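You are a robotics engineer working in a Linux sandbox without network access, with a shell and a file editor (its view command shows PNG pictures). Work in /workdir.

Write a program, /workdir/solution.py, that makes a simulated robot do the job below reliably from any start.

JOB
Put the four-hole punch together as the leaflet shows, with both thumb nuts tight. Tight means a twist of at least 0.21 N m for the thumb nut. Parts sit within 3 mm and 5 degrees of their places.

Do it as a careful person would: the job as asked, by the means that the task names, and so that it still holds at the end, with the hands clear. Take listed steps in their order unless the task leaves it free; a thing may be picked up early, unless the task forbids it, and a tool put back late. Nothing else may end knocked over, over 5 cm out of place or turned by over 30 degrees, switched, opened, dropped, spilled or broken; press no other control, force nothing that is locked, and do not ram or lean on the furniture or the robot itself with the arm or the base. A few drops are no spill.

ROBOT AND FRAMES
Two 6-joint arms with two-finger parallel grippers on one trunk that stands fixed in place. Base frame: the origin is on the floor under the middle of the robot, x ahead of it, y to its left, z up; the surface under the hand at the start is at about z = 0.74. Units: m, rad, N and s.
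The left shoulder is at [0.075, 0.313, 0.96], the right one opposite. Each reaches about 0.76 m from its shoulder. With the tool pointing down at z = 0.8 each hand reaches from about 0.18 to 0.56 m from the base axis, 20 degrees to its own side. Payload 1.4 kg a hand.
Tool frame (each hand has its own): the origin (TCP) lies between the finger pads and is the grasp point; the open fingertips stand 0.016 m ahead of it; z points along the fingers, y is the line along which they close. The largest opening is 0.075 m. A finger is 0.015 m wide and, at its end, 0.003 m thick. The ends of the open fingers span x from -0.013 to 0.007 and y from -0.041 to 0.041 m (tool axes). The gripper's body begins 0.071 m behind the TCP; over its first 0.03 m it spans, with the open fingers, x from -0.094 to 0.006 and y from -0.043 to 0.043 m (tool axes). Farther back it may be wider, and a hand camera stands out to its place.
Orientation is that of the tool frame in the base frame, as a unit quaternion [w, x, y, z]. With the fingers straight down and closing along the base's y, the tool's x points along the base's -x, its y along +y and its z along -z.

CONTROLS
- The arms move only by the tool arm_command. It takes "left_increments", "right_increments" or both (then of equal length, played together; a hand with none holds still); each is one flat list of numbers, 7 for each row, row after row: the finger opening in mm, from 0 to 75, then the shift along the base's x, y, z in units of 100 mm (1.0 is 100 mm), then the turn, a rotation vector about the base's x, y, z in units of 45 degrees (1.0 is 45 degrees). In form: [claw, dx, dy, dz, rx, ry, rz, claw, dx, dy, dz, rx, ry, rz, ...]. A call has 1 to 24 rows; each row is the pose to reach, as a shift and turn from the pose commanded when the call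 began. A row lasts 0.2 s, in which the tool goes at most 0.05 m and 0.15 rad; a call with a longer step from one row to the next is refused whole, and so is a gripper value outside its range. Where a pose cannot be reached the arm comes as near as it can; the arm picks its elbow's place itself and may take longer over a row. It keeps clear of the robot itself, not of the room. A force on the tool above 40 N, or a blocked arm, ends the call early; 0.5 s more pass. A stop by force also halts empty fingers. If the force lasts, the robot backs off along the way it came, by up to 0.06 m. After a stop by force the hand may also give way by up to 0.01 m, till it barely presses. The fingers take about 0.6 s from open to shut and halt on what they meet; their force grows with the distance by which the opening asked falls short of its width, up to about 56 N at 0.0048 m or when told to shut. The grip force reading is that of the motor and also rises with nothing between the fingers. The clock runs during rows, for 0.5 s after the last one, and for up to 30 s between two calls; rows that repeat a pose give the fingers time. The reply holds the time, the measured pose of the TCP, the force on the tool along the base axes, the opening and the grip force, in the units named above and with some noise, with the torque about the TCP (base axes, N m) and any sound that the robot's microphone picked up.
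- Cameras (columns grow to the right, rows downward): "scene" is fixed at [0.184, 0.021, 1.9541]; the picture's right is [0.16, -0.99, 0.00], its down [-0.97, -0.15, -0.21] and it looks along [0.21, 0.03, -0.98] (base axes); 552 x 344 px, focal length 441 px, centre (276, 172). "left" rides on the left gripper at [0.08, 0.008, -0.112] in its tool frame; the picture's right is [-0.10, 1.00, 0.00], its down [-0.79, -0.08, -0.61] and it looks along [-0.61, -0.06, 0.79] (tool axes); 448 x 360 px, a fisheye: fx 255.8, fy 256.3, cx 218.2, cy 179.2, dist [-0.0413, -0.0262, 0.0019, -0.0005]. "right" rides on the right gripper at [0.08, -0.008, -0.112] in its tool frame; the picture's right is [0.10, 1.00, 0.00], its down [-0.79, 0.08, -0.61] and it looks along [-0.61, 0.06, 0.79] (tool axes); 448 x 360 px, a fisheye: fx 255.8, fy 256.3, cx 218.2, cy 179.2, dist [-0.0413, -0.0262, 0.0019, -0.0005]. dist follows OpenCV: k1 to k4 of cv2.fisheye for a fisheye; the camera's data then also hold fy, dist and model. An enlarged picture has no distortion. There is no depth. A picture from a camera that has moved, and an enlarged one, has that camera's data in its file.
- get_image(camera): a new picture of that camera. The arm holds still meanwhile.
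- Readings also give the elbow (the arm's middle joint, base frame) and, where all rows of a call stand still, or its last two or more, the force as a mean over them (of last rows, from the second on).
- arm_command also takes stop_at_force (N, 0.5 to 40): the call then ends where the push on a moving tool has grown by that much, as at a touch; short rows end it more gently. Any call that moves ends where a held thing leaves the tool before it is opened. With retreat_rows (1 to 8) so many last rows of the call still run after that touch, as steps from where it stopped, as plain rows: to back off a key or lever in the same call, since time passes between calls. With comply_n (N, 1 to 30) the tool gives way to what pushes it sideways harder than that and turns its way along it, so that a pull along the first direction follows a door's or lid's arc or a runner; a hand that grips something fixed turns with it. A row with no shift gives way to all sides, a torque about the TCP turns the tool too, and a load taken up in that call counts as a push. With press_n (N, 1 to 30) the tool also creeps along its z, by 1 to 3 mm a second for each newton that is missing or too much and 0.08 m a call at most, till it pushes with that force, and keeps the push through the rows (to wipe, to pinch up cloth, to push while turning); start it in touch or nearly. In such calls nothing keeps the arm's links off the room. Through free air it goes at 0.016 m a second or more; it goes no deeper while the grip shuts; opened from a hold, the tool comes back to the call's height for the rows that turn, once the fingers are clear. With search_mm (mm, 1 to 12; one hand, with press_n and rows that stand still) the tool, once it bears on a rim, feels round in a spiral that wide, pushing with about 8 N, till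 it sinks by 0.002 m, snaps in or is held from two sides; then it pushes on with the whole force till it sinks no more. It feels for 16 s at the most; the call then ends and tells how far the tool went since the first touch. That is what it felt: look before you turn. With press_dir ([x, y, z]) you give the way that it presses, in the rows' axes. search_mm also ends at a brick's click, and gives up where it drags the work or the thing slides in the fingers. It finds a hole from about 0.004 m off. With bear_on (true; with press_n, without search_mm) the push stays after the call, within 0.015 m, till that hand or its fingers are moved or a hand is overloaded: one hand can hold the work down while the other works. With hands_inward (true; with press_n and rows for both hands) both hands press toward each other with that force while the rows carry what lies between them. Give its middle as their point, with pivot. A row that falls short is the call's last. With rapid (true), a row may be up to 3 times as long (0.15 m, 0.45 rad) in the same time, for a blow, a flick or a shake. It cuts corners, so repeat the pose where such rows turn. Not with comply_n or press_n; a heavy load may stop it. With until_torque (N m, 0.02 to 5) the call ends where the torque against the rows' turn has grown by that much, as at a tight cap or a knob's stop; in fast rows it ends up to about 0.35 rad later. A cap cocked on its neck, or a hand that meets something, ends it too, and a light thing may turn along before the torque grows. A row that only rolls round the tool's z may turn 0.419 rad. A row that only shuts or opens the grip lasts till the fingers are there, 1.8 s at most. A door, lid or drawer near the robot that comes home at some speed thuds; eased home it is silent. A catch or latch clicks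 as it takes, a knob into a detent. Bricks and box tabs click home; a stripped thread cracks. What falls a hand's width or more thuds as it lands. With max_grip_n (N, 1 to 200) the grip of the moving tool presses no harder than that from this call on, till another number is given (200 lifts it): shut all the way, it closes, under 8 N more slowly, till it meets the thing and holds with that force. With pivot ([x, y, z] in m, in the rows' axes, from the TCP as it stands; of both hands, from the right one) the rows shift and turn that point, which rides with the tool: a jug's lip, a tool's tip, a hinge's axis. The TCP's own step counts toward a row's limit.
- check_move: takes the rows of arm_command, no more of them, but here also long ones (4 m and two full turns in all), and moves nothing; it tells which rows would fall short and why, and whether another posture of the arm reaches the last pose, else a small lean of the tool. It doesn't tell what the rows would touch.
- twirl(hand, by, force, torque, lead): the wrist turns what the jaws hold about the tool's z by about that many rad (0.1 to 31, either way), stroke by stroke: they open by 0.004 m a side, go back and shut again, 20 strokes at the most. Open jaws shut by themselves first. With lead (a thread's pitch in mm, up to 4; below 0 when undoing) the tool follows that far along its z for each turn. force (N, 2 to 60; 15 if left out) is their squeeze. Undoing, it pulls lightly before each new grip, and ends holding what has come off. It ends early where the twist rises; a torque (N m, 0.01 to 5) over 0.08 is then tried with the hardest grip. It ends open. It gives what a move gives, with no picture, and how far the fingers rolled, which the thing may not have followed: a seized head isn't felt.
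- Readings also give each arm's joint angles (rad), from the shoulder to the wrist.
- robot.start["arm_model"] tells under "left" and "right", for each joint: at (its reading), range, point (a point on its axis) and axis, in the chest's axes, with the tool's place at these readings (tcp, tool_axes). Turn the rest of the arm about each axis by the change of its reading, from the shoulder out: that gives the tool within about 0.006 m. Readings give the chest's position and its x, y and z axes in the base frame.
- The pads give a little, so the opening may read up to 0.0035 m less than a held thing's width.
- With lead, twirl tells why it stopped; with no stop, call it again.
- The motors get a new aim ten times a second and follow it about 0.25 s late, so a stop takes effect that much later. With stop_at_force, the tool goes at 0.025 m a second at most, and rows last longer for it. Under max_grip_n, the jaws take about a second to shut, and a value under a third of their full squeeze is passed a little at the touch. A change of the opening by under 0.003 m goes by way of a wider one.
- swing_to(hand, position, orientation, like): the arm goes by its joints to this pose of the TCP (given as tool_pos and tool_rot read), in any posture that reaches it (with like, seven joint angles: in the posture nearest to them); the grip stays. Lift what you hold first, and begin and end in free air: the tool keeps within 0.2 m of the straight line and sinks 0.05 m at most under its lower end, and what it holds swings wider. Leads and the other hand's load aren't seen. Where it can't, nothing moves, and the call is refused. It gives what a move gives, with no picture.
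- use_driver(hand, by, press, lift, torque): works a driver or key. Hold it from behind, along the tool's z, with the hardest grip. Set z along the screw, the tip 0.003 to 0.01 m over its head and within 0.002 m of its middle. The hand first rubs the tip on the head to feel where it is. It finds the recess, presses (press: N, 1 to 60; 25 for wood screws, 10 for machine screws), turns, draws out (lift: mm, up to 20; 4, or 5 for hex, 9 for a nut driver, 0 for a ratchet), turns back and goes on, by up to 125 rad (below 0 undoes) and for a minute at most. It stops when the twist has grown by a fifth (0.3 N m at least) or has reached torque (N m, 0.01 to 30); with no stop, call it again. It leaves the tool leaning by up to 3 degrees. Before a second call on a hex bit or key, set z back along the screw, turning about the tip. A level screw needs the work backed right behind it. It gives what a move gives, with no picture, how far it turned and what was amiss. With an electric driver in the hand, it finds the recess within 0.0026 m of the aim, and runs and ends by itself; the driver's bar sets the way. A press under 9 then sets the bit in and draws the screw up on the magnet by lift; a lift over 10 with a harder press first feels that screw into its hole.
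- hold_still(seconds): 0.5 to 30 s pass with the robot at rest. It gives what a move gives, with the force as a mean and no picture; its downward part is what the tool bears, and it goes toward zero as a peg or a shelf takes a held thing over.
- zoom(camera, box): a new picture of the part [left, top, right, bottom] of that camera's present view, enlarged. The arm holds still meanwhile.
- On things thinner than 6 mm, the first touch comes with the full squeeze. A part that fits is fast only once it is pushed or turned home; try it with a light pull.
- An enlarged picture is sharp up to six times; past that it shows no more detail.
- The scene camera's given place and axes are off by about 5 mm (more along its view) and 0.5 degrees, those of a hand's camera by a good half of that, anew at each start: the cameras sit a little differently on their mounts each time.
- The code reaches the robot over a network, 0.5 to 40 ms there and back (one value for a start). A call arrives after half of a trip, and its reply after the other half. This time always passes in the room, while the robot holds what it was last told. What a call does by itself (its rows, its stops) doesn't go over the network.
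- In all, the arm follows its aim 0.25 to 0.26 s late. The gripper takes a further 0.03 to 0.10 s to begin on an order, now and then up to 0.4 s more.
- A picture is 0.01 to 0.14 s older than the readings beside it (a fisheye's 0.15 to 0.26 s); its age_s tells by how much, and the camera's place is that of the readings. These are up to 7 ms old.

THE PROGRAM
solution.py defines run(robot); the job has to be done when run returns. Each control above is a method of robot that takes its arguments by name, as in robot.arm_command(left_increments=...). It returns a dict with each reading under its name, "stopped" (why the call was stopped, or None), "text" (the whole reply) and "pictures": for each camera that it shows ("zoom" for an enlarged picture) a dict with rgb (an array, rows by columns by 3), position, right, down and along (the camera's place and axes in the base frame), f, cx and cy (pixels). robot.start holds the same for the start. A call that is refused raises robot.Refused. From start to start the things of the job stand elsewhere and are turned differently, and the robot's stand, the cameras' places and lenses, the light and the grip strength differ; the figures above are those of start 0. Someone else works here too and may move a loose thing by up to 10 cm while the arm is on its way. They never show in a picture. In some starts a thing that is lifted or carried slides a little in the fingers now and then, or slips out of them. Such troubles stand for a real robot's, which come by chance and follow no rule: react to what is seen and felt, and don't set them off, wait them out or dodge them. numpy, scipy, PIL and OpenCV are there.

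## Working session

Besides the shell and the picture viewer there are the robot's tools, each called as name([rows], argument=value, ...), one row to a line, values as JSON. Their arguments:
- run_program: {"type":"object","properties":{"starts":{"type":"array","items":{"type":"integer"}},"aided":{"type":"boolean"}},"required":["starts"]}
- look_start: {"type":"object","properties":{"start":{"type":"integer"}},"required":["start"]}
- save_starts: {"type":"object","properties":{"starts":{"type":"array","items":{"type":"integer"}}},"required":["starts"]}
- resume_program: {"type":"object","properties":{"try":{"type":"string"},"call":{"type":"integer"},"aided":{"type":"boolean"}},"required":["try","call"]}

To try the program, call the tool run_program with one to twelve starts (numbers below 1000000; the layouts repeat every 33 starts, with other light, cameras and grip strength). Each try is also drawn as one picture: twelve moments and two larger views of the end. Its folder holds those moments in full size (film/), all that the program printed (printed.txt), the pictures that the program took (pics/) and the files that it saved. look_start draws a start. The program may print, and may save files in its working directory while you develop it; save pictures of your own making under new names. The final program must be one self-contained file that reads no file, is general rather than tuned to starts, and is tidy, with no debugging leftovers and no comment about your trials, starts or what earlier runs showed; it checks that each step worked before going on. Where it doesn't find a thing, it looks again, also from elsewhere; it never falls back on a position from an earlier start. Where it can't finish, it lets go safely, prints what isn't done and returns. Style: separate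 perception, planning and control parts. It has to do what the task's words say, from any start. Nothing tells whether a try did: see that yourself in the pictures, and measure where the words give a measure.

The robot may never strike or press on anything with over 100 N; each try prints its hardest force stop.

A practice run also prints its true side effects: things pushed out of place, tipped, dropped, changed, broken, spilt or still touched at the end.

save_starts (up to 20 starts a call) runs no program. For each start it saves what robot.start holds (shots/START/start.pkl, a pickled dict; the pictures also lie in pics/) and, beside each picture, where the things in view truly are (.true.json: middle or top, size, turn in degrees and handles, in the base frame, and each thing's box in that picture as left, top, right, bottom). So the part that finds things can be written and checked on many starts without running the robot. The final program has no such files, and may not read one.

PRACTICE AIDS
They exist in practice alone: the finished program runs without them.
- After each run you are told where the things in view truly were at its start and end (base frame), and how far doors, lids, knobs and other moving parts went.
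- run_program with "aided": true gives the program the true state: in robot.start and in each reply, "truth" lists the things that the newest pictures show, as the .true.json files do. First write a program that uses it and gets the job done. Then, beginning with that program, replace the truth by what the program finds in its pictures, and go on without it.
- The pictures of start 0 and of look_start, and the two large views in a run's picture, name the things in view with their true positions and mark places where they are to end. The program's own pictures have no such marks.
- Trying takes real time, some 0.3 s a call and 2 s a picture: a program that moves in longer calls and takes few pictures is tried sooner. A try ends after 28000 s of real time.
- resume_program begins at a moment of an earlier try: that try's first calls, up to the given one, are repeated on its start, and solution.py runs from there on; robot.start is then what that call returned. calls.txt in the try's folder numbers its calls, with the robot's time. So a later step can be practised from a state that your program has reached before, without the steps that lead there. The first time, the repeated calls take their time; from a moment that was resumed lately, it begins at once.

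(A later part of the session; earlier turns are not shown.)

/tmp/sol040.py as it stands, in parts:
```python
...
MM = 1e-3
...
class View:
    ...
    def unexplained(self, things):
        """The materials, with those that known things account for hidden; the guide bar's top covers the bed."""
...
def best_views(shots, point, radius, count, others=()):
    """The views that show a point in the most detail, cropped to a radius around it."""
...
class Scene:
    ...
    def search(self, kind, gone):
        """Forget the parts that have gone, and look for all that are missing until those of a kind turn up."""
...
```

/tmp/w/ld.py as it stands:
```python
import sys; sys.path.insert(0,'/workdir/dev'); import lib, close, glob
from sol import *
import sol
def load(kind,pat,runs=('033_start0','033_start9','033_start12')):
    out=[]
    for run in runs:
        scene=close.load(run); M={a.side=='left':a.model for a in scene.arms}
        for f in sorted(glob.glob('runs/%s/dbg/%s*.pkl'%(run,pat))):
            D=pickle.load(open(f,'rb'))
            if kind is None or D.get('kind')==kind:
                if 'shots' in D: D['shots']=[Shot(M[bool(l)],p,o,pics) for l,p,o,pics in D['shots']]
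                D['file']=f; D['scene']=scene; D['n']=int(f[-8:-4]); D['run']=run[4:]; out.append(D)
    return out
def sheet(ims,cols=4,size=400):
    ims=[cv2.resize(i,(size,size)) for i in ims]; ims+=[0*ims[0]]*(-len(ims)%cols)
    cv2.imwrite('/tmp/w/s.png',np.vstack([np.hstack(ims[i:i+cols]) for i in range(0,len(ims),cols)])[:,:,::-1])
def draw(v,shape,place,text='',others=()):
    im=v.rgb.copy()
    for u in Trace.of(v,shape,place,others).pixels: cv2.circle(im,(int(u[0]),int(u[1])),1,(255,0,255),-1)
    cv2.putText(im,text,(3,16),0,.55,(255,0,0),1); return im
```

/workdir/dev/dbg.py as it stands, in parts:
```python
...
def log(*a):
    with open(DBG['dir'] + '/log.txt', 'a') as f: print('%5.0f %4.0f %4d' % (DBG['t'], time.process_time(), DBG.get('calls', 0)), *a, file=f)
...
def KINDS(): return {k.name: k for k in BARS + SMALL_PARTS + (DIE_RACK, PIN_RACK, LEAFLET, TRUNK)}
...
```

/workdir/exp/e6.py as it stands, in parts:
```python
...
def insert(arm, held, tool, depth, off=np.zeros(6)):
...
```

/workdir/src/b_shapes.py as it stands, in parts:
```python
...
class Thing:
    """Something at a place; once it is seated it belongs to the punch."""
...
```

```bash
cd /workdir && cat > dev/blobnear.py <<'E'
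import sys,re
run,x,y=sys.argv[1],float(sys.argv[2]),float(sys.argv[3])
for l in open('/workdir/runs/%s/log.txt'%run):
    m=re.search(r'blob \S+ \[\s*(\S+)\s+(\S+)',l)
    if m and abs(float(m[1])-x)<28 and abs(float(m[2])-y)<28: print(l[11:150].rstrip())
E
python3 dev/blobnear.py 042_start24 500 -464; echo; python3 dev/blobnear.py 042_start24 484 -394; echo; python3 dev/blobnear.py 042_start27 343 -282; echo; python3 dev/blobnear.py 042_start26 184 203;echo; python3 dev/blobnear.py 042_start26 245 534; echo; python3 dev/blobnear.py 042_start26 355 66;  python3 dev/blobnear.py 042_start26 379 251; echo; python3 dev/blobnear.py 042_start28 810 214; grep -c " blob " runs/042_*/log.txt | cut -c10-
```

```text
 108 blob 0.55 [ 499. -461.   17.] 4 -- pin t180 -51 c0.11 e0.21 | pin t0 -260 c-0.38 e0.12
 776 blob 0.59 [ 499. -461.   17.] 4 -- pin t180 -45 c0.12 e0.19 | pin t0 -246 c-0.35 e0.12
 826 blob 0.47 [ 499. -461.   17.] 4 -- pin t180 -45 c0.12 e0.19 | pin t0 -246 c-0.35 e0.12
 904 blob 0.59 [ 499. -461.   17.] 4 -- pin t180 -27 c0.06 e0.29 | pin t0 -295 c-0.43 e0.16
 954 blob 0.59 [ 499. -461.   17.] 4 -- pin t180 -27 c0.06 e0.29 | pin t0 -295 c-0.43 e0.16
1004 blob 0.59 [ 496. -458.   23.] 4 -- pin t180 -70 c0.09 e0.19 | pin t0 -228 c-0.27 e0.16
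1054 blob 0.55 [ 496. -458.   23.] 4 -- pin t180 -70 c0.09 e0.19 | pin t0 -228 c-0.27 e0.16
1153 blob 0.58 [ 499. -461.   17.] 4 -- pin t180 -50 c0.15 e0.19 | pin t0 -274 c-0.39 e0.13
1202 blob 0.63 [ 499. -461.   17.] 4 -- pin t180 -51 c0.07 e0.24 | pin t0 -292 c-0.41 e0.14
1252 blob 0.63 [ 499. -461.   17.] 4 -- pin t180 -51 c0.07 e0.24 | pin t0 -292 c-0.41 e0.14

 108 blob 0.62 [ 484. -395.   50.] 4 -- pin t0 97 c0.16 e0.43 | pin t21 43 c0.21 e0.35 | pin t23 24 c0.22 e0.31
 776 blob 0.68 [ 484. -398.   50.] 4 OK pin t0 134 c0.23 e0.44 | pin t22 56 c0.25 e0.35 | pin t22 50 c0.27 e0.33

 108 blob 0.56 [ 343. -281.   50.] 4 -- pin t0 191 c0.17 e0.57 | pin t26 49 c0.17 e0.39 | pin t27 38 c0.14 e0.39
 932 blob 0.56 [ 343. -281.   50.] 4 OK pin t0 223 c0.17 e0.60 | pin t180 -236 c-0.59 e0.27

 207 blob 0.51 [184. 205.  12.] 4 OK die t0 263 c0.32 e0.57 | die t180 194 c0.26 e0.48
 207 blob 0.44 [187. 184.  61.] 2 -- die t0 -62 c-0.01 e0.20 | die t180 -86 c-0.02 e0.19
 363 blob 0.48 [175. 199.   6.] 2 OK die t0 257 c0.43 e0.44 | die t180 162 c0.37 e0.38 | die t6 131 c0.44 e0.49
 363 blob 0.38 [184. 196.  31.] 2 -- die t0 86 c0.00 e0.49 | die t180 30 c0.00 e0.40
 573 blob 0.46 [181. 205.   6.] 2 OK die t0 288 c0.36 e0.69 | die t180 250 c0.34 e0.58
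 573 blob 0.46 [184. 199.  23.] 2 -- die t147 68 c0.00 e0.58 | die t20 55 c0.00 e0.64 | die t18 52 c0.00 e0.69
 573 blob 0.46 [184. 202.  23.] 2 -- die t20 47 c0.00 e0.68 | die t24 47 c-0.00 e0.65 | die t24 43 c0.00 e0.76
 573 blob 0.46 [187. 199.  23.] 2 -- die t19 58 c0.00 e0.65 | die t18 52 c0.00 e0.70 | die t24 46 c-0.00 e0.65
 573 blob 0.46 [187. 202.  23.] 2 -- die t18 59 c0.00 e0.65 | die t18 52 c0.00 e0.70 | die t24 45 c-0.00 e0.64

 278 blob 0.47 [247. 535.  17.] 4 OK die t0 232 c0.24 e0.57 | die t180 168 c0.19 e0.46

 207 blob 0.42 [355.  70.  23.] 4 OK die t64 170 c0.46 e0.40 | die t84 104 c0.47 e0.29 | die t114 104 c0.53 e0.34
 215 blob 0.33 [337.  67.  12.] 2 OK die t53 124 c0.25 e0.44 | die t142 86 c0.20 e0.40 | die t142 83 c0.20 e0.39
 412 blob 0.39 [388. 259.   6.] 2 OK die t151 245 c0.72 e0.50 | die t180 188 c0.69 e0.26 | die t0 184 c0.49 e0.37
 421 blob 0.31 [367. 253.   6.] 2 -- die t180 -61 c0.23 e0.12 | die t0 -70 c0.10 e0.13
 421 blob 0.28 [400. 229.  23.] 2 -- die t0 62 c0.33 e0.15 | die t180 11 c0.29 e0.10
 421 blob 0.27 [376. 241.   6.] 2 -- die t0 -23 c0.15 e0.11 | die t180 -61 c0.18 e0.13
 473 blob 0.48 [358. 259.  31.] 4 -- die t0 -116 c-0.00 e0.13
 473 blob 0.42 [376. 238.  43.] 4 -- die t0 -30 c0.17 e0.05 | die t180 -78 c0.15 e0.06
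 523 blob 0.49 [358. 259.  31.] 4 -- die t0 -116 c-0.00 e0.13
 573 blob 0.44 [385. 235.  12.] 4 --

 302 blob 0.73 [829. 211.   6.] 4 OK die t81 184 c0.36 e0.43 | die t180 177 c0.32 e0.43 | die t86 175 c0.37 e0.41
 351 blob 0.54 [811. 214.  17.] 2 OK die t0 167 c0.34 e0.46 | die t180 140 c0.26 e0.43 | die t32 48 c0.48 e0.43
 463 blob 0.72 [811. 217.  17.] 4 OK die t0 195 c0.33 e0.49 | die t180 118 c0.16 e0.45 | die t42 57 c0.34 e0.48
 512 blob 0.62 [826. 211.   6.] 3 OK die t180 132 c0.22 e0.45 | die t86 129 c0.31 e0.39 | die t87 125 c0.33 e0.38
 595 blob 0.50 [808. 217.  17.] 2 OK die t83 129 c0.21 e0.50 | die t82 114 c0.19 e0.59 | die t0 107 c0.18 e0.47
 595 blob 0.50 [826. 226.   6.] 2 -- die t180 5 c0.00 e0.57 | die t0 -0 c0.00 e0.32 | die t93 -13 c0.00 e0.43
 595 blob 0.46 [784. 205.  31.] 2 -- die t180 -14 c-0.01 e0.32 | die t0 -27 c0.00 e0.29
 660 blob 0.61 [805. 217.  12.] 2 OK die t106 167 c0.24 e0.47 | die t94 120 c0.17 e0.48 | die t96 105 c0.17 e0.43
 797 blob 0.61 [814. 214.   6.] 3 -- die t88 16 c0.14 e0.31 | die t83 7 c0.15 e0.30 | die t180 7 c0.10 e0.32
start20/log.txt:17
start21/log.txt:21
start22/log.txt:100
start23/log.txt:18
start24/log.txt:362
start25/log.txt:16
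start26/log.txt:286
start27/log.txt:90
start28/log.txt:426
start29/log.txt:16
start30/log.txt:61
start31/log.txt:16
```

```bash
cd /workdir && cp /tmp/w/ld.py dev/ld.py && cat > /tmp/t3.py <<'E'
import sys; sys.path.insert(0,'/workdir/dev')
from ld import *
PAL=np.array([(255,255,255),(200,190,160),(0,0,255),(255,255,0),(255,0,0),(160,90,30),(0,255,255),(0,0,0)],np.uint8)
ims=[]
for run,pt,k in (('042_start24',(500,-468,755),0),('042_start24',(484,-394,780),0),('042_start27',(343,-282,780),0),('042_start26',(245,534,750),0),('042_start26',(184,203,750),0)):
    D=load(None,'search',[run]); D=D[1] if run.endswith('27') else D[k]; known=[Thing(KINDS()[n],p,s) for n,p,s in D['things']]
    V=best_views(D['shots'],np.array(pt)*MM,45*MM,4,known)
    row=[]
    for v in V: row+=[v.rgb,PAL[v.unexplained(known)]]
    ims+=row+[0*row[0]]*(8-len(row))
sheet(ims,8,200)
E
OMP_NUM_THREADS=1 python3 /tmp/t3.py; grep " thing " runs/042_start26/log.txt | cut -c16-; sed -n 150,320p src/b_shapes.py
```

```text
 thing robot [-16.5   0.  908. ] yaw 0 tilt 0
 thing base [387.6  50.2 773. ] yaw -89 tilt 0
 thing paper bed [380.7 289.1 749.2] yaw -0 tilt 0
 thing handle bar [ 341.5 -211.   750. ] yaw 2 tilt 0
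 thing leaflet [685.  114.7 868.9] yaw -5 tilt 29
 thing guide bar [ 353.4 -161.4  748. ] yaw -0 tilt 0
 thing die rack [385.5 416.1 751. ] yaw -0 tilt 0
 thing pin rack [ 374.4 -345.6  753.5] yaw 3 tilt 0
 thing die [334.4 561.9 750.3] yaw 0 tilt 0
 thing die [287.5 348.3 748.5] yaw -0 tilt 0
 thing collar [544.5 440.  746.4] yaw 0 tilt 0
 thing collar [232.2  42.3 746.6] yaw 0 tilt 0
 thing thumb nut [ 562.5 -155.1  746.8] yaw 0 tilt 0
 thing thumb nut [ 529.7 -215.7  746.9] yaw 0 tilt 0
 thing spring [206.3 368.4 752.9] yaw -0 tilt 0
 thing spring [440.  543.9 753.9] yaw -0 tilt 0
 thing spring [539.3 351.5 753.6] yaw -0 tilt 0
 thing spring [292.1 117.3 753.6] yaw -0 tilt 0
 thing pin [ 431.5 -453.2  766.8] yaw 0 tilt 0
 thing pin [ 654. -165.  765.] yaw 0 tilt 0
 thing pin [475.3 -65.5 765.3] yaw 0 tilt 0
 thing pin [ 432.4 -316.8  770.1] yaw 0 tilt 0

@dataclass(frozen=True, eq=False)
class Kind:
    """A sort of thing: its shape, the materials it may show, and how it is held.

    The fingers close on the width, with their tips at the grip height above its lower face.
    """

    name: str
    shape: Shape
    materials: tuple
    count: int = 1
    width: float = 0.0
    grip: float = 0.0
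    reversible: bool = False
    weight: float = 0.0

    @property
    def small(self):
        return not len(self.shape.boxes)


# The frame of a bar lies under the middle of its row of holes, with x along the row.
HOLES = (-120, -40, 40, 120)
STUDS = (-158, 158)
BASE = Kind("base", Shape([(-180, 180, -58, 32, 0, 18)], [(x, 0, 18, 66, 3.95) for x in STUDS],
                          [(x, 0, 18, 5.3) for x in HOLES]), (BLUE,), 1, 90 * MM)
BED = Kind("paper bed", Shape([(-172, 172, -36, 22, 0, 10), (-140, 140, 14.3, 22, 10, 18.5)], (),
                              [(x, 0, 10, 9.85) for x in HOLES] + [(x, 0, 10, 4.8) for x in STUDS]),
           (YELLOW, WOOD), 1, 58 * MM, 2.5 * MM, weight=2.0)
GUIDE = Kind("guide bar", Shape([(-172, 172, -13, 13, 0, 16)], (),
                                [(x, 0, 16, 9) for x in HOLES] + [(x, 0, 13, 3.3) for x in HOLES]
                                + [(x, 0, 16, 4.8) for x in STUDS]),
             (STEEL, BLACK, BLUE), 1, 26 * MM, 3 * MM, True, weight=3.0)
HANDLE = Kind("handle bar", Shape([(-138, 138, -15.5, 15.5, 0, 20)]), (RED, WOOD), 1, 31 * MM, 3 * MM, True,
              weight=1.5)

# The frame of a small part lies in the middle of its lower face, with z along its axis.
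DIE = Kind("die", Shape((), [(0, 0, 0, 7, 5), (0, 0, 7, 17, 9.1)], [(0, 0, 0, 3.15), (0, 0, 17, 3.15)],
                        bevels=[(0.8, 0), (0.6, 0.6)]), (STEEL, BLACK), 4, 18 * MM, 10 * MM)
COLLAR = Kind("collar", Shape((), [(0, 0, 0, 12, 11)], [(0, 0, 0, 5.1), (0, 0, 12, 5.1)], bevels=0.4),
              (BLACK, STEEL), 2, 22 * MM, 3 * MM, True)
NUT = Kind("thumb nut", Shape((), [(0, 0, 0, 4, 8), (0, 0, 4, 13, 14)], [(0, 0, 0, 4.2), (0, 0, 13, 4.2)],
                              bevels=[(0, 0), (0, 0.6)]), (YELLOW, WOOD, BLACK), 2, 28 * MM, 4 * MM)
SPRING = Kind("spring", Shape((), [(0, 0, 0, 26, 7.4)], bevels=0.4), (YELLOW, WOOD, BLACK), 4, 15 * MM, 11 * MM, True)
PIN = Kind("pin", Shape((), [(0, 0, 0, 37, 3), (0, 0, 37, 49, 7.9)], bevels=[(0.9, 0), (0, 1.3)]),
           (BLACK, STEEL), 4, 16 * MM, 39 * MM)
BARS = (BASE, BED, GUIDE, HANDLE)
SMALL_PARTS = (DIE, COLLAR, NUT, SPRING, PIN)

# What else stands on the table.
SLOTS = (-50, 0, 50, 100)
PLATE = (-125, 125, -45, 45, 0, 5)
DIE_RACK = Kind("die rack", Shape([PLATE, (-75, 125, -41, -6.5, 5, 13)], [(x, 25, 5, 22, 3.5) for x in SLOTS],
                                  [(x, -24, 13, 5.3) for x in SLOTS]), (WOOD,))
PIN_RACK = Kind("pin rack", Shape([PLATE, (-75, 125, -17, 17, 5, 27)], (), [(x, 0, 27, 3.4) for x in SLOTS]),
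                (WOOD,))
LEAFLET = Kind("leaflet", Shape([(0, 3, -210, 210, 0, 297)], lines=(
    [((0, -200, z), (0, 200, z)) for z in (94, 186)] + [((0, y, 94), (0, y, 280)) for y in (-100.5, 0, 100.5)]
    + [((0, -194, z), (0, -60, z)) for z in (28, 62)] + [((0, y, 28), (0, y, 62)) for y in (-194, -60)])),
    (BLUE, YELLOW, RED, WOOD, STEEL, BLACK))
LEAFLET_LEAN = pose(about(1, 0.51))
TRUNK = Kind("robot", Shape([(-200, 167, -437, 437, 56, 122)], [(60, y, 122, 280, 55) for y in (-300, 300)]),
             (BLUE, STEEL, BLACK))


@dataclass(eq=False)
class Thing:
    """Something at a place; once it is seated it belongs to the punch."""

    kind: Kind
    place: np.ndarray
    seated: bool = False

    @property
    def shape(self):
        return self.kind.shape

    @property
    def middle(self):
        return carry(self.place, self.shape.middle)

    @property
    def bulk(self):
        """The middle of a bar, or of the thick piece of a small part."""
        return carry(self.place, self.shape.cylinders[-1, 2:4].mean() * UP) if self.kind.small else self.middle

    @property
    def bounds(self):
        return carry(self.place, self.shape.bounds)

    @property
    def corners(self):
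        return carry(self.place, self.shape.corners)

    @property
    def pieces(self):
        return [carry(self.place, piece) for piece in self.shape.pieces]

    @property
    def tilt(self):
        return angle_between(self.place[:3, 2], UP)

    def hides(self, points, eye, margin=0.8 * MM):
        back = inverse(self.place)
        return self.shape.hides(carry(back, points), carry(back, eye), margin)

    def contains(self, points, margin):
        return self.hides(points, points + 1e-6, margin)

    def fills(self, point):
        """Whether a point lies inside one of the thing's boxes."""
        local, boxes = carry(inverse(self.place), point), self.shape.boxes
        return ((boxes[..., 0] < local) & (local < boxes[..., 1])).all(1).any()

    def floors_under(self, point, sunk):
        """The heights of the flat tops that lie under or over a point, and of floors sunk into the holes there."""
        local, boxes, rims = carry(inverse(self.place), point), self.shape.boxes, self.shape.rims
        inside = ((boxes[:, :2, 0] < local[:2]) & (local[:2] < boxes[:, :2, 1])).all(1)
        tops = list(boxes[inside, 2, 1])
        if tops and sunk and (np.linalg.norm(rims[:, :2] - local[:2], axis=1) < 9 * MM).any():
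            tops.append(max(tops) - sunk)
        return [carry(self.place, [*local[:2], top])[2] for top in tops]


def as_one(things):
    """Things that are all turned alike, as one thing in the frame of the first."""
    first = things[0]
    offsets = [carry(inverse(first.place), thing.place[:3, 3]) for thing in things]
    return Thing(replace(first.kind, shape=Shape.joined([thing.shape for thing in things], offsets)), first.place)


class Gripper:
    """The hand's shape in the tool frame."""

    # Sections of a finger from its tip back: z, x of the far edge, x of the near edge, thickness.
    SECTIONS = np.array([(16, -7, 6, 2.8), (0, -19, 6.5, 5.5), (-10, -28, 7, 7.5), (-25, -45, 7, 14),
                         (-40, -70, 7, 21), (-50, -96, 7, 25), (-62, -96, 7, 26)]) * MM
    BODY = Shape([(-96, 7, -46, 46, -84, -60), (-92, -60, -16, 16, -115, -85), (-15, 85, -5, 5, -128, -117)],
                 [(-44, 0, -190, -85, 31)])
    CAMERA = Shape([(-14, 14, -14, 14, -24, 0)])
    EYE = np.array([80, 0, -112]) * MM

    @classmethod
    def finger_pieces(cls, opening):
        pieces = []
        for side in (-1, 1):
            rings = [grid([far, near], side * (opening / 2 + np.array([0, thickness])), [z])
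                     for z, far, near, thickness in cls.SECTIONS]
            pieces += [np.vstack(pair) for pair in zip(rings, rings[1:])]
        return pieces

    @classmethod
    def finger_skin(cls, opening):
        points = []
        for z in np.array([16, 13, 10, 6, 2, -3, -9, -16, -24, -32, -41, -50]) * MM:
            far, near, thickness = (np.interp(-z, -cls.SECTIONS[:, 0], cls.SECTIONS[:, i]) for i in (1, 2, 3))
            across = np.linspace(far, near, 4 + int((near - far) / (16 * MM)))
            points.append(grid(across, np.outer([-1, 1], [opening / 2, opening / 2 + thickness]).ravel(), [z]))
        return np.vstack(points)

    @classmethod
    def body_skin(cls, mount):
        return np.vstack([cls.BODY.skin, carry(mount, cls.CAMERA.skin)])

    @staticmethod
    def finger_outline(opening):
        """The edges of both fingers that stand out in the hand's camera."""
        corners = np.array([(-45, 0, -35), (-6.5, 0, 16), (5.5, 0, 16), (5.5, 2.5, 16), (6, 7, -10), (6.5, 15, -29)])
        chains = [(corners + [0, opening / MM / 2, 0]) * [1, side, 1] for side in (-1, 1)]
        return Shape(lines=[line for chain in chains for line in zip(chain, chain[1:])])
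```

View /tmp/w/s.png

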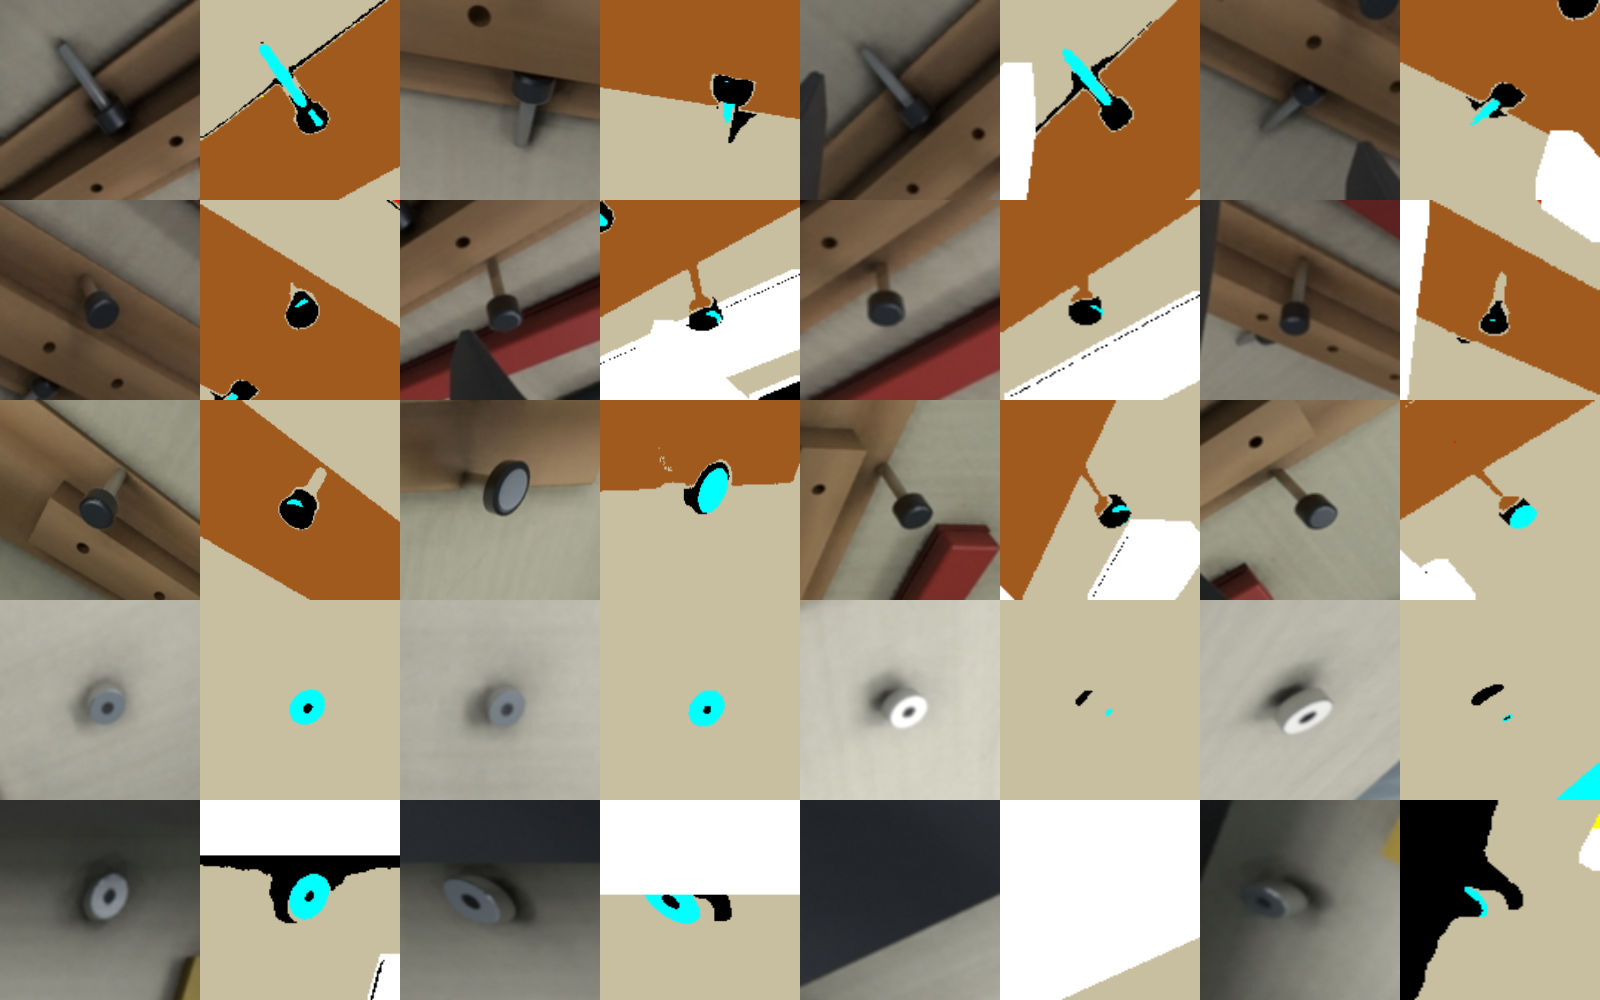

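```bash
cd /workdir && awk '($3>=184 && $3<=192) || ($3>=244 && $3<=251)' runs/042_start28/log.txt | cut -c12-170; grep errors runs/042_start28/log.txt; ls runs/042_start28/dbg | grep pre | head -20 | tr '\n' ' '; echo; awk '($3>=179 && $3<=190)' runs/042_start24/log.txt | cut -c12-170; cat src/e_vclose.py; cat dev/sheet.py
```

```text
 184  ref 0.74 779 [ -1.2 -21.2  -5.3   5.6  -1.9  -2.8]
 184  seat wide 0.65 -> 0.66 [-24.7   1.2   0.   -0.9  -1.4   1.2] [-33.3  -2.5  -0.2  -0.8  -1.6   1.2]
 184  done die 24 2 0.65 [-24.7   1.2   0.   -0.9  -1.4   1.2] True no truth
 184 SEATED die
 184 PICK die left [735.3 229.4 749. ] tilt 0 cost 7.8 pitch 53 elbow 0.63 relay
 188   close 2 t1 212 c0.34 e0.57 fit 0.89
 188   close 2 t1 212 c0.34 e0.57 fit 0.89
 188   close 2 t90 149 c0.34 e0.38 fit 0.39
 188   close 2 t180 120 c0.32 e0.35 fit 0.54
 188   close 2 t82 117 c0.33 e0.34 fit 0.25
 188  delta [ 1.1 13.9  0.   1.4  2.1 -3.4] no truth
 191  closed 0.0 43.7 miss [ 5.4 14.1  3.2 -4.6 -0.3 -6.1]
 191 SETBACK the fingers missed the die
 247   close 2 t1 222 c0.31 e0.55 fit 0.73
 247  delta [-8.6 20.   0.  -2.5  2.9 -1.8] no truth
 250  closed 0.0 41.6 miss [ 2.2 19.1  0.1 -2.6  0.5 -3.8]
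 250 SETBACK the fingers missed the die
   65   30  108 errors [ 7.1  6.1  6.   7.1 -7.9 51.  25.1 13.  14.2  2.8  1.1  2.2  1.5  1.1 -1.2  0.7  0.4 -1.2]
   65   30  108 errors [ -7.7   0.2  -5.7  20.8  58.5 -26.   24.8  14.1  16.    5.   -8.1  -1.4   0.3   5.4   0.4   0.2   0.   -0.6]
0002_pre.jpg 0009_pre.jpg 0018_pre.jpg 0025_pre.jpg 0027_pre.jpg 0030_pre.jpg 0035_pre.jpg 0037_pre.jpg 0039_pre.jpg 0042_pre.jpg 0045_pre.jpg 0048_pre.jpg 0050_pre.jpg 0053_pre.jpg pre0002.pkl pre0009.pkl pre0018.pkl pre0025.pkl pre0027.pkl pre0030.pkl 
 179  ref 0.83 755 [-4.7 31.   0.9 -4.3  2.3  2.7]
 179  seat wide 0.59 -> 0.63 [13.7 12.2 -0.  -0.6 -0.3  0.4] [10.4  1.8 -0.9 -0.3 -0.3  0.4]
 179  done die 24 3 0.59 [13.7 12.2 -0.  -0.6 -0.3  0.4] True no truth
 179 SEATED die
 179 PICK die left [742.5 227.4 753.1] tilt 0 cost 11.4 pitch 53 elbow 0.73 final
 183   close 2 t1 241 c0.36 e0.55 fit 0.83
 183  delta [ 1.8 14.4  0.   6.3  2.5 -5.5] no truth
 186  closed 0.0154 53.9 miss [ 2.  15.3 -2.8 -4.  -0.3 -5.1]
 188  held [12.6 -0.  18.5] [-2.3 59.9 13.8 -0.2  0.   3.5] 0.77 no truth
 190  held [12.1 -0.1 22.4] [-0.4 34.2  2.8  0.4  0.  -0.9] 0.76 no truth
from e_scene import *  #DBG


# =============================================================================
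# Perception: close looks
# =============================================================================

def with_new_axis(thing, fitted):
    """The pose of a small part moved onto a fitted one, without spinning it about its axis."""
    axis, fitted = thing.place[:3, 2], Thing(thing.kind, fitted)
    flipped = thing.kind.reversible and axis @ fitted.place[:3, 2] < 0
    rotation = rotation_onto(axis, (-1 if flipped else 1) * fitted.place[:3, 2])
    return shift(fitted.bulk) @ pose(rotation) @ shift(-thing.bulk) @ thing.place


def close_guesses(views, thing, others):
    """Guesses at a loose small part in close views: as it was thought to lie, and then in all ways."""
    inspection = Inspection(views, others, [thing.corners[:, 2].min() - MM])
    guess = inspection.with_axis(thing.kind, thing.place[:3, 2], thing.bulk)
    if guess:
        yield inspection.polish(guess, 0.15 if abs(thing.place[2, 2]) < 0.99 else 0.01)
    guesses = inspection.ranked(thing.bulk, [thing.kind], True)
    if guesses and guesses[0].plausible and np.linalg.norm(guesses[0].thing.bulk - thing.bulk) > 5 * MM:
        guesses = inspection.ranked(guesses[0].thing.bulk, [thing.kind], True)
    yield from guesses


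def spring_near(view, spring, others):
    """Fit a spring by its wire near a pose; one that nearly lies or stands is taken to do so."""
    axis, steps = spring.place[:3, 2], np.arange(-14, 15) * 0.5 * MM
    flat = unit(axis * [1, 1, 0]) if abs(axis[2]) < 0.2 else np.sign(axis[2]) * UP if abs(axis[2]) > 0.995 else axis
    place = shift(spring.bulk) @ pose(rotation_onto(axis, flat)) @ shift(-spring.bulk) @ spring.place
    lean = 0.05 if flat is axis else 0.01
    return locate_coil([view], place, [lean, lean, 0.1, 0.001, 0.001, 0.0003], grid(steps, steps, [0]), others)


def part_near(view, part, others):
    """Fit a small part in a view, near a pose."""
    if part.kind is SPRING:
        return spring_near(view, part, others)
    lean = 0.01 if abs(part.place[2, 2]) > 0.995 else 0.05
    return locate([view], part.shape, part.place, [lean, lean, 0.01, 0.003, 0.003, 0.001], 3 * MM, others)


def small_part_closely(views, thing, others):
    """The pose of a loose small part, as the last of some close views shows it; None if it isn't there."""
    for some in (views, views[-1:]):
        fits, spring = [], thing.kind is SPRING
        for guess in close_guesses(some, thing, others):
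            if spring or guess.plausible:
                fit = part_near(views[-1], guess.thing, others)
                fits.append((fit.share + (0 if spring else 0.1 * guess.evidence / CLEAR_EVIDENCE[thing.kind]), fit))
                log('  close', len(some), 't%.0f %.0f c%.2f e%.2f fit %.2f' % (np.degrees(guess.thing.tilt), guess.evidence, guess.colour, guess.edges, fit.share))  #DBG
                if fit.share > (0.8 if spring else 0.72) and (spring or guess.clear):
                    break
        _, fit = max(fits + [(0, part_near(views[-1], thing, others))] * spring, key=lambda pair: pair[0], default=(0, None))
        if fit and fit.share > 0.54:
            return with_new_axis(thing, fit.place)
    return None


def bar_closely(views, thing, others):
    """The pose of a loose bar, followed from view to view; None if it isn't there."""
    place, lean = thing.place, 0.01 if thing.tilt < 0.02 else 0.04
    for view, reach in zip(views, (10 * MM, 3 * MM)):
        fit = locate([view], thing.shape, place, [lean, lean, 0.03, reach, reach, 0.003], reach, others, 3 * reach)
        log(' bar %.2f %.0f' % (fit.share, fit.length * 1e3), twist_between(place, fit.place) * 1e3)  #DBG
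        if fit.share < 0.55:
            return None
        place = fit.place
    return place


def spring_in_hand(views, held):
    """Fit a held spring; its turns mislead as to its distance, so it is only moved across the line of sight."""
    ray = unit(held.bulk - views[0].eye)
    nearer = np.r_[np.cross(held.bulk - held.place[:3, 3], ray), ray] / (0.2 * MM)
    shifts = 0.5 * MM * grid(np.arange(-10, 11), np.arange(-2, 3)) @ [unit(np.cross([0, 1, 0], ray)), [0, 1, 0]]
    best = None
    for swing in (0, 0.15, -0.15, 0.3, -0.3, 0.45, -0.45):
        prior = np.diag(1 / np.square([0.005, 0.05 if swing else 0.006, 0.005, 0.003, 0.001, 0.003]))
        place = shift(held.bulk) @ pose(about(1, swing)) @ shift(-held.bulk) @ held.place
        fit = locate_coil(views, place, prior + np.outer(nearer, nearer), shifts)
        best = fit if best is None or fit.share > best.share + 0.08 else best
        if best.share > 0.75:
            break
    return best


def pose_in_hand(shot, held):
    """Fit a held part, expected at a pose in the tool frame; it may have slid and swung between the pads."""
    hand = Gripper.finger_pieces(shot.opening + 2 * MM) + Gripper.BODY.pieces[:1]
    views = [View(picture, shot.model.mount, hand=hand) for picture in shot.pictures]
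    if held.kind is SPRING:
        fit = spring_in_hand(views, held); show('held', views, [Thing(held.kind, fit.place)], '%.2f' % fit.share); return fit  #DBG
        return spring_in_hand(views, held)
    fit = locate(views, held.shape, held.place, [0.01, 0.05, 0.02, 0.003, 0.001, 0.003], 4 * MM, level=False)
    if fit.share < 0.75:
        slides = np.arange(-6, 7) * 2 * MM
        swings = np.arange(-6, 7) * (0.09 if held.kind.small else 0.025)
        twists = grid([0], swings, [0], slides, [0], slides)
        centred = shift(held.bulk) @ pose(turn(twists[:, :3]), twists[:, 3:]) @ shift(-held.bulk) @ held.place
        scores = edge_scores(views, held.shape, held.place, twist_between(held.place, centred), 2 * MM)
        scores *= 1 - 0.1 * np.square(twists / np.abs(twists).max(0).clip(MM)).sum(1)
        fits = [refine(views, held.shape, place, [0.01, 0.15, 0.02, 0.004, 0.001, 0.004], 2 * MM)
                for place in centred[np.argsort(-scores)[:8]]]
        best = max(fits, key=lambda other: other.share)
        log(' in hand wide %.2f -> %.2f' % (fit.share, best.share), twist_between(held.place, best.place) * 1e3)  #DBG
        fit = best if best.share > fit.share + 0.1 else fit
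    show('held', views, [Thing(held.kind, fit.place)], '%.2f' % fit.share)  #DBG
    return fit


def main_axis(thing):
    """The two ends of a bar, or of a small part's axis."""
    half = [0, 0, thing.shape.height / 2] if thing.kind.small else [STUDS[1] * MM, 0, 0]
    return carry(thing.place, thing.shape.middle + np.outer([-1, 1], half))


def locate_punch(views, shape, place, reach, hiding=()):
    """Fit the punch near a pose.

    Many of its edges also fit where it lies farther along its length or the line of sight, so such poses are tried too.
    """
    spread = [0.005, 0.005, 1.5 * reach, reach, reach, 0.003]
    fit = locate(views, shape, place, spread, reach, hiding)
    slides = np.outer(np.arange(-20, 21) * 1.5 * MM, np.r_[0, 0, 0, fit.place[:3, 0]])
    best = slides[edge_scores(views, shape, fit.place, slides, 1.5 * MM, hiding).argmax()]
    if np.linalg.norm(best) > 2 * MM:
        other = locate(views, shape, twisted(fit.place, best), spread, 3 * MM, hiding)
        log(' slid %.2f -> %.2f' % (fit.share, other.share), best[3:] * 1e3)  #DBG
        fit = other if other.share > fit.share + 0.04 else fit
    for _ in range(3):
        starts = shift(np.outer(np.arange(-2, 3) * 4 * MM, views[0].camera[:3, 2])) @ fit.place
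        other = max((refine(views, shape, start, spread, 2 * MM, hiding) for start in starts), key=lambda some: some.share)
        if other.share < fit.share + 0.02:
            break
        log(' ray %.2f -> %.2f' % (fit.share, other.share), twist_between(fit.place, other.place) * 1e3)  #DBG
        fit = other
    return fit


def colour_match(views, part):
    """How well the colours where the thick piece of a small part would be agree with it, from -1 to 1."""
    seen = np.concatenate([view.materials[view.silhouette(part.pieces[-1:]) & ~view.masked] for view in views])
    return LOOKS[part.kind][-1][seen].sum() / max(1, len(seen))


def sits_like(part, seated):
    """Whether a part lies as it does on its seat, as nearly as pictures can tell."""
    misses = main_axis(part) - main_axis(seated)
    lean = angle_between(part.place[:3, 2], seated.place[:3, 2])
    return np.abs(misses[:, 2]).max() < 2.7 * MM and np.linalg.norm(misses.mean(0)[:2]) < 3 * MM and lean < 0.12


def on_or_off_seat(views, seated, others, heights):
    """Fit a part that should lie on its seat, but may lean, or stand beside it or at one of some heights over it."""
    shape, seat = seated.shape, seated.place
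    spread = [0.1, 0.1, 0.02] + [0.004] * 3
    if seated.kind is SPRING:
        steps = np.arange(-4, 5) * 0.5 * MM
        fit = locate_coil(views, seat, [0.03, 0.03, 0.1] + [0.002] * 3, grid(steps, steps, [0]), others)
        if fit.share > 0.62 and sits_like(Thing(SPRING, fit.place), seated):
            return fit
    fit = refine(views, shape, seat, spread, 2 * MM, others)
    if fit.share > 0.72 and sits_like(Thing(seated.kind, fit.place), seated):
        return fit
    if seated.kind.small:
        leans = [np.zeros(3)] + [tilt * about(2, yaw)[:, 0] for tilt in (0.2, 0.45) for yaw in np.arange(8) * np.pi / 4]
        shifts = grid([0], [0], [0], *[np.arange(-5, 6) * 2 * MM] * 2, heights)
        trials = [(seat @ pose(turn(lean)), shifts) for lean in leans]
    else:
        first, second, across = grid(heights, heights, np.arange(-3, 4) * 2 * MM).T
        twists = np.outer((first - second) / np.ptp(STUDS) / MM, np.eye(6)[1])
        twists[:, 4], twists[:, 5] = across, (first + second) / 2
        trials = [(seat @ pose(about(0, roll)), twists) for roll in (0, -0.15, 0.15)]
    starts = []
    for place, twists in trials:
        scores = edge_scores(views, shape, place, twists, 2 * MM, others)
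        starts += [(scores[index], twisted(place, twists[index])) for index in np.argsort(-scores)[:2]]
    starts.sort(key=lambda start: -start[0])

    def merit(some):
        return some.share + (0.3 * colour_match(views, Thing(seated.kind, some.place)) if seated.kind.small else 0)

    other = max((refine(views, shape, place, spread, 2 * MM, others) for _, place in starts[:8]), key=merit)
    log(' seat wide %.2f -> %.2f' % (fit.share, other.share), twist_between(seat, fit.place) * 1e3, twist_between(seat, other.place) * 1e3)  #DBG
    return other if merit(other) > merit(fit) + 0.06 else fit
import sys,glob
from PIL import Image, ImageDraw
def sheet(fs,out,cols=3,scale=1.0):
    ims=[Image.open(f).convert('RGB') for f in fs]
    w=int(max(i.width for i in ims)*scale); h=int(max(i.height for i in ims)*scale)
    rows=(len(ims)+cols-1)//cols
    W=Image.new('RGB',(w*cols,h*rows))
    for i,(im,f) in enumerate(zip(ims,fs)):
        if scale!=1: im=im.resize((int(im.width*scale),int(im.height*scale)),Image.LANCZOS)
        ImageDraw.Draw(im).text((3,3),f.split('/')[-1][:-4],fill=(255,0,255))
        W.paste(im,(w*(i%cols),h*(i//cols)))
    W.save(out)
if __name__=='__main__':
    out=sys.argv[1]; cols=int(sys.argv[2]); scale=float(sys.argv[3])
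    sheet(sys.argv[4:],out,cols,scale)
```

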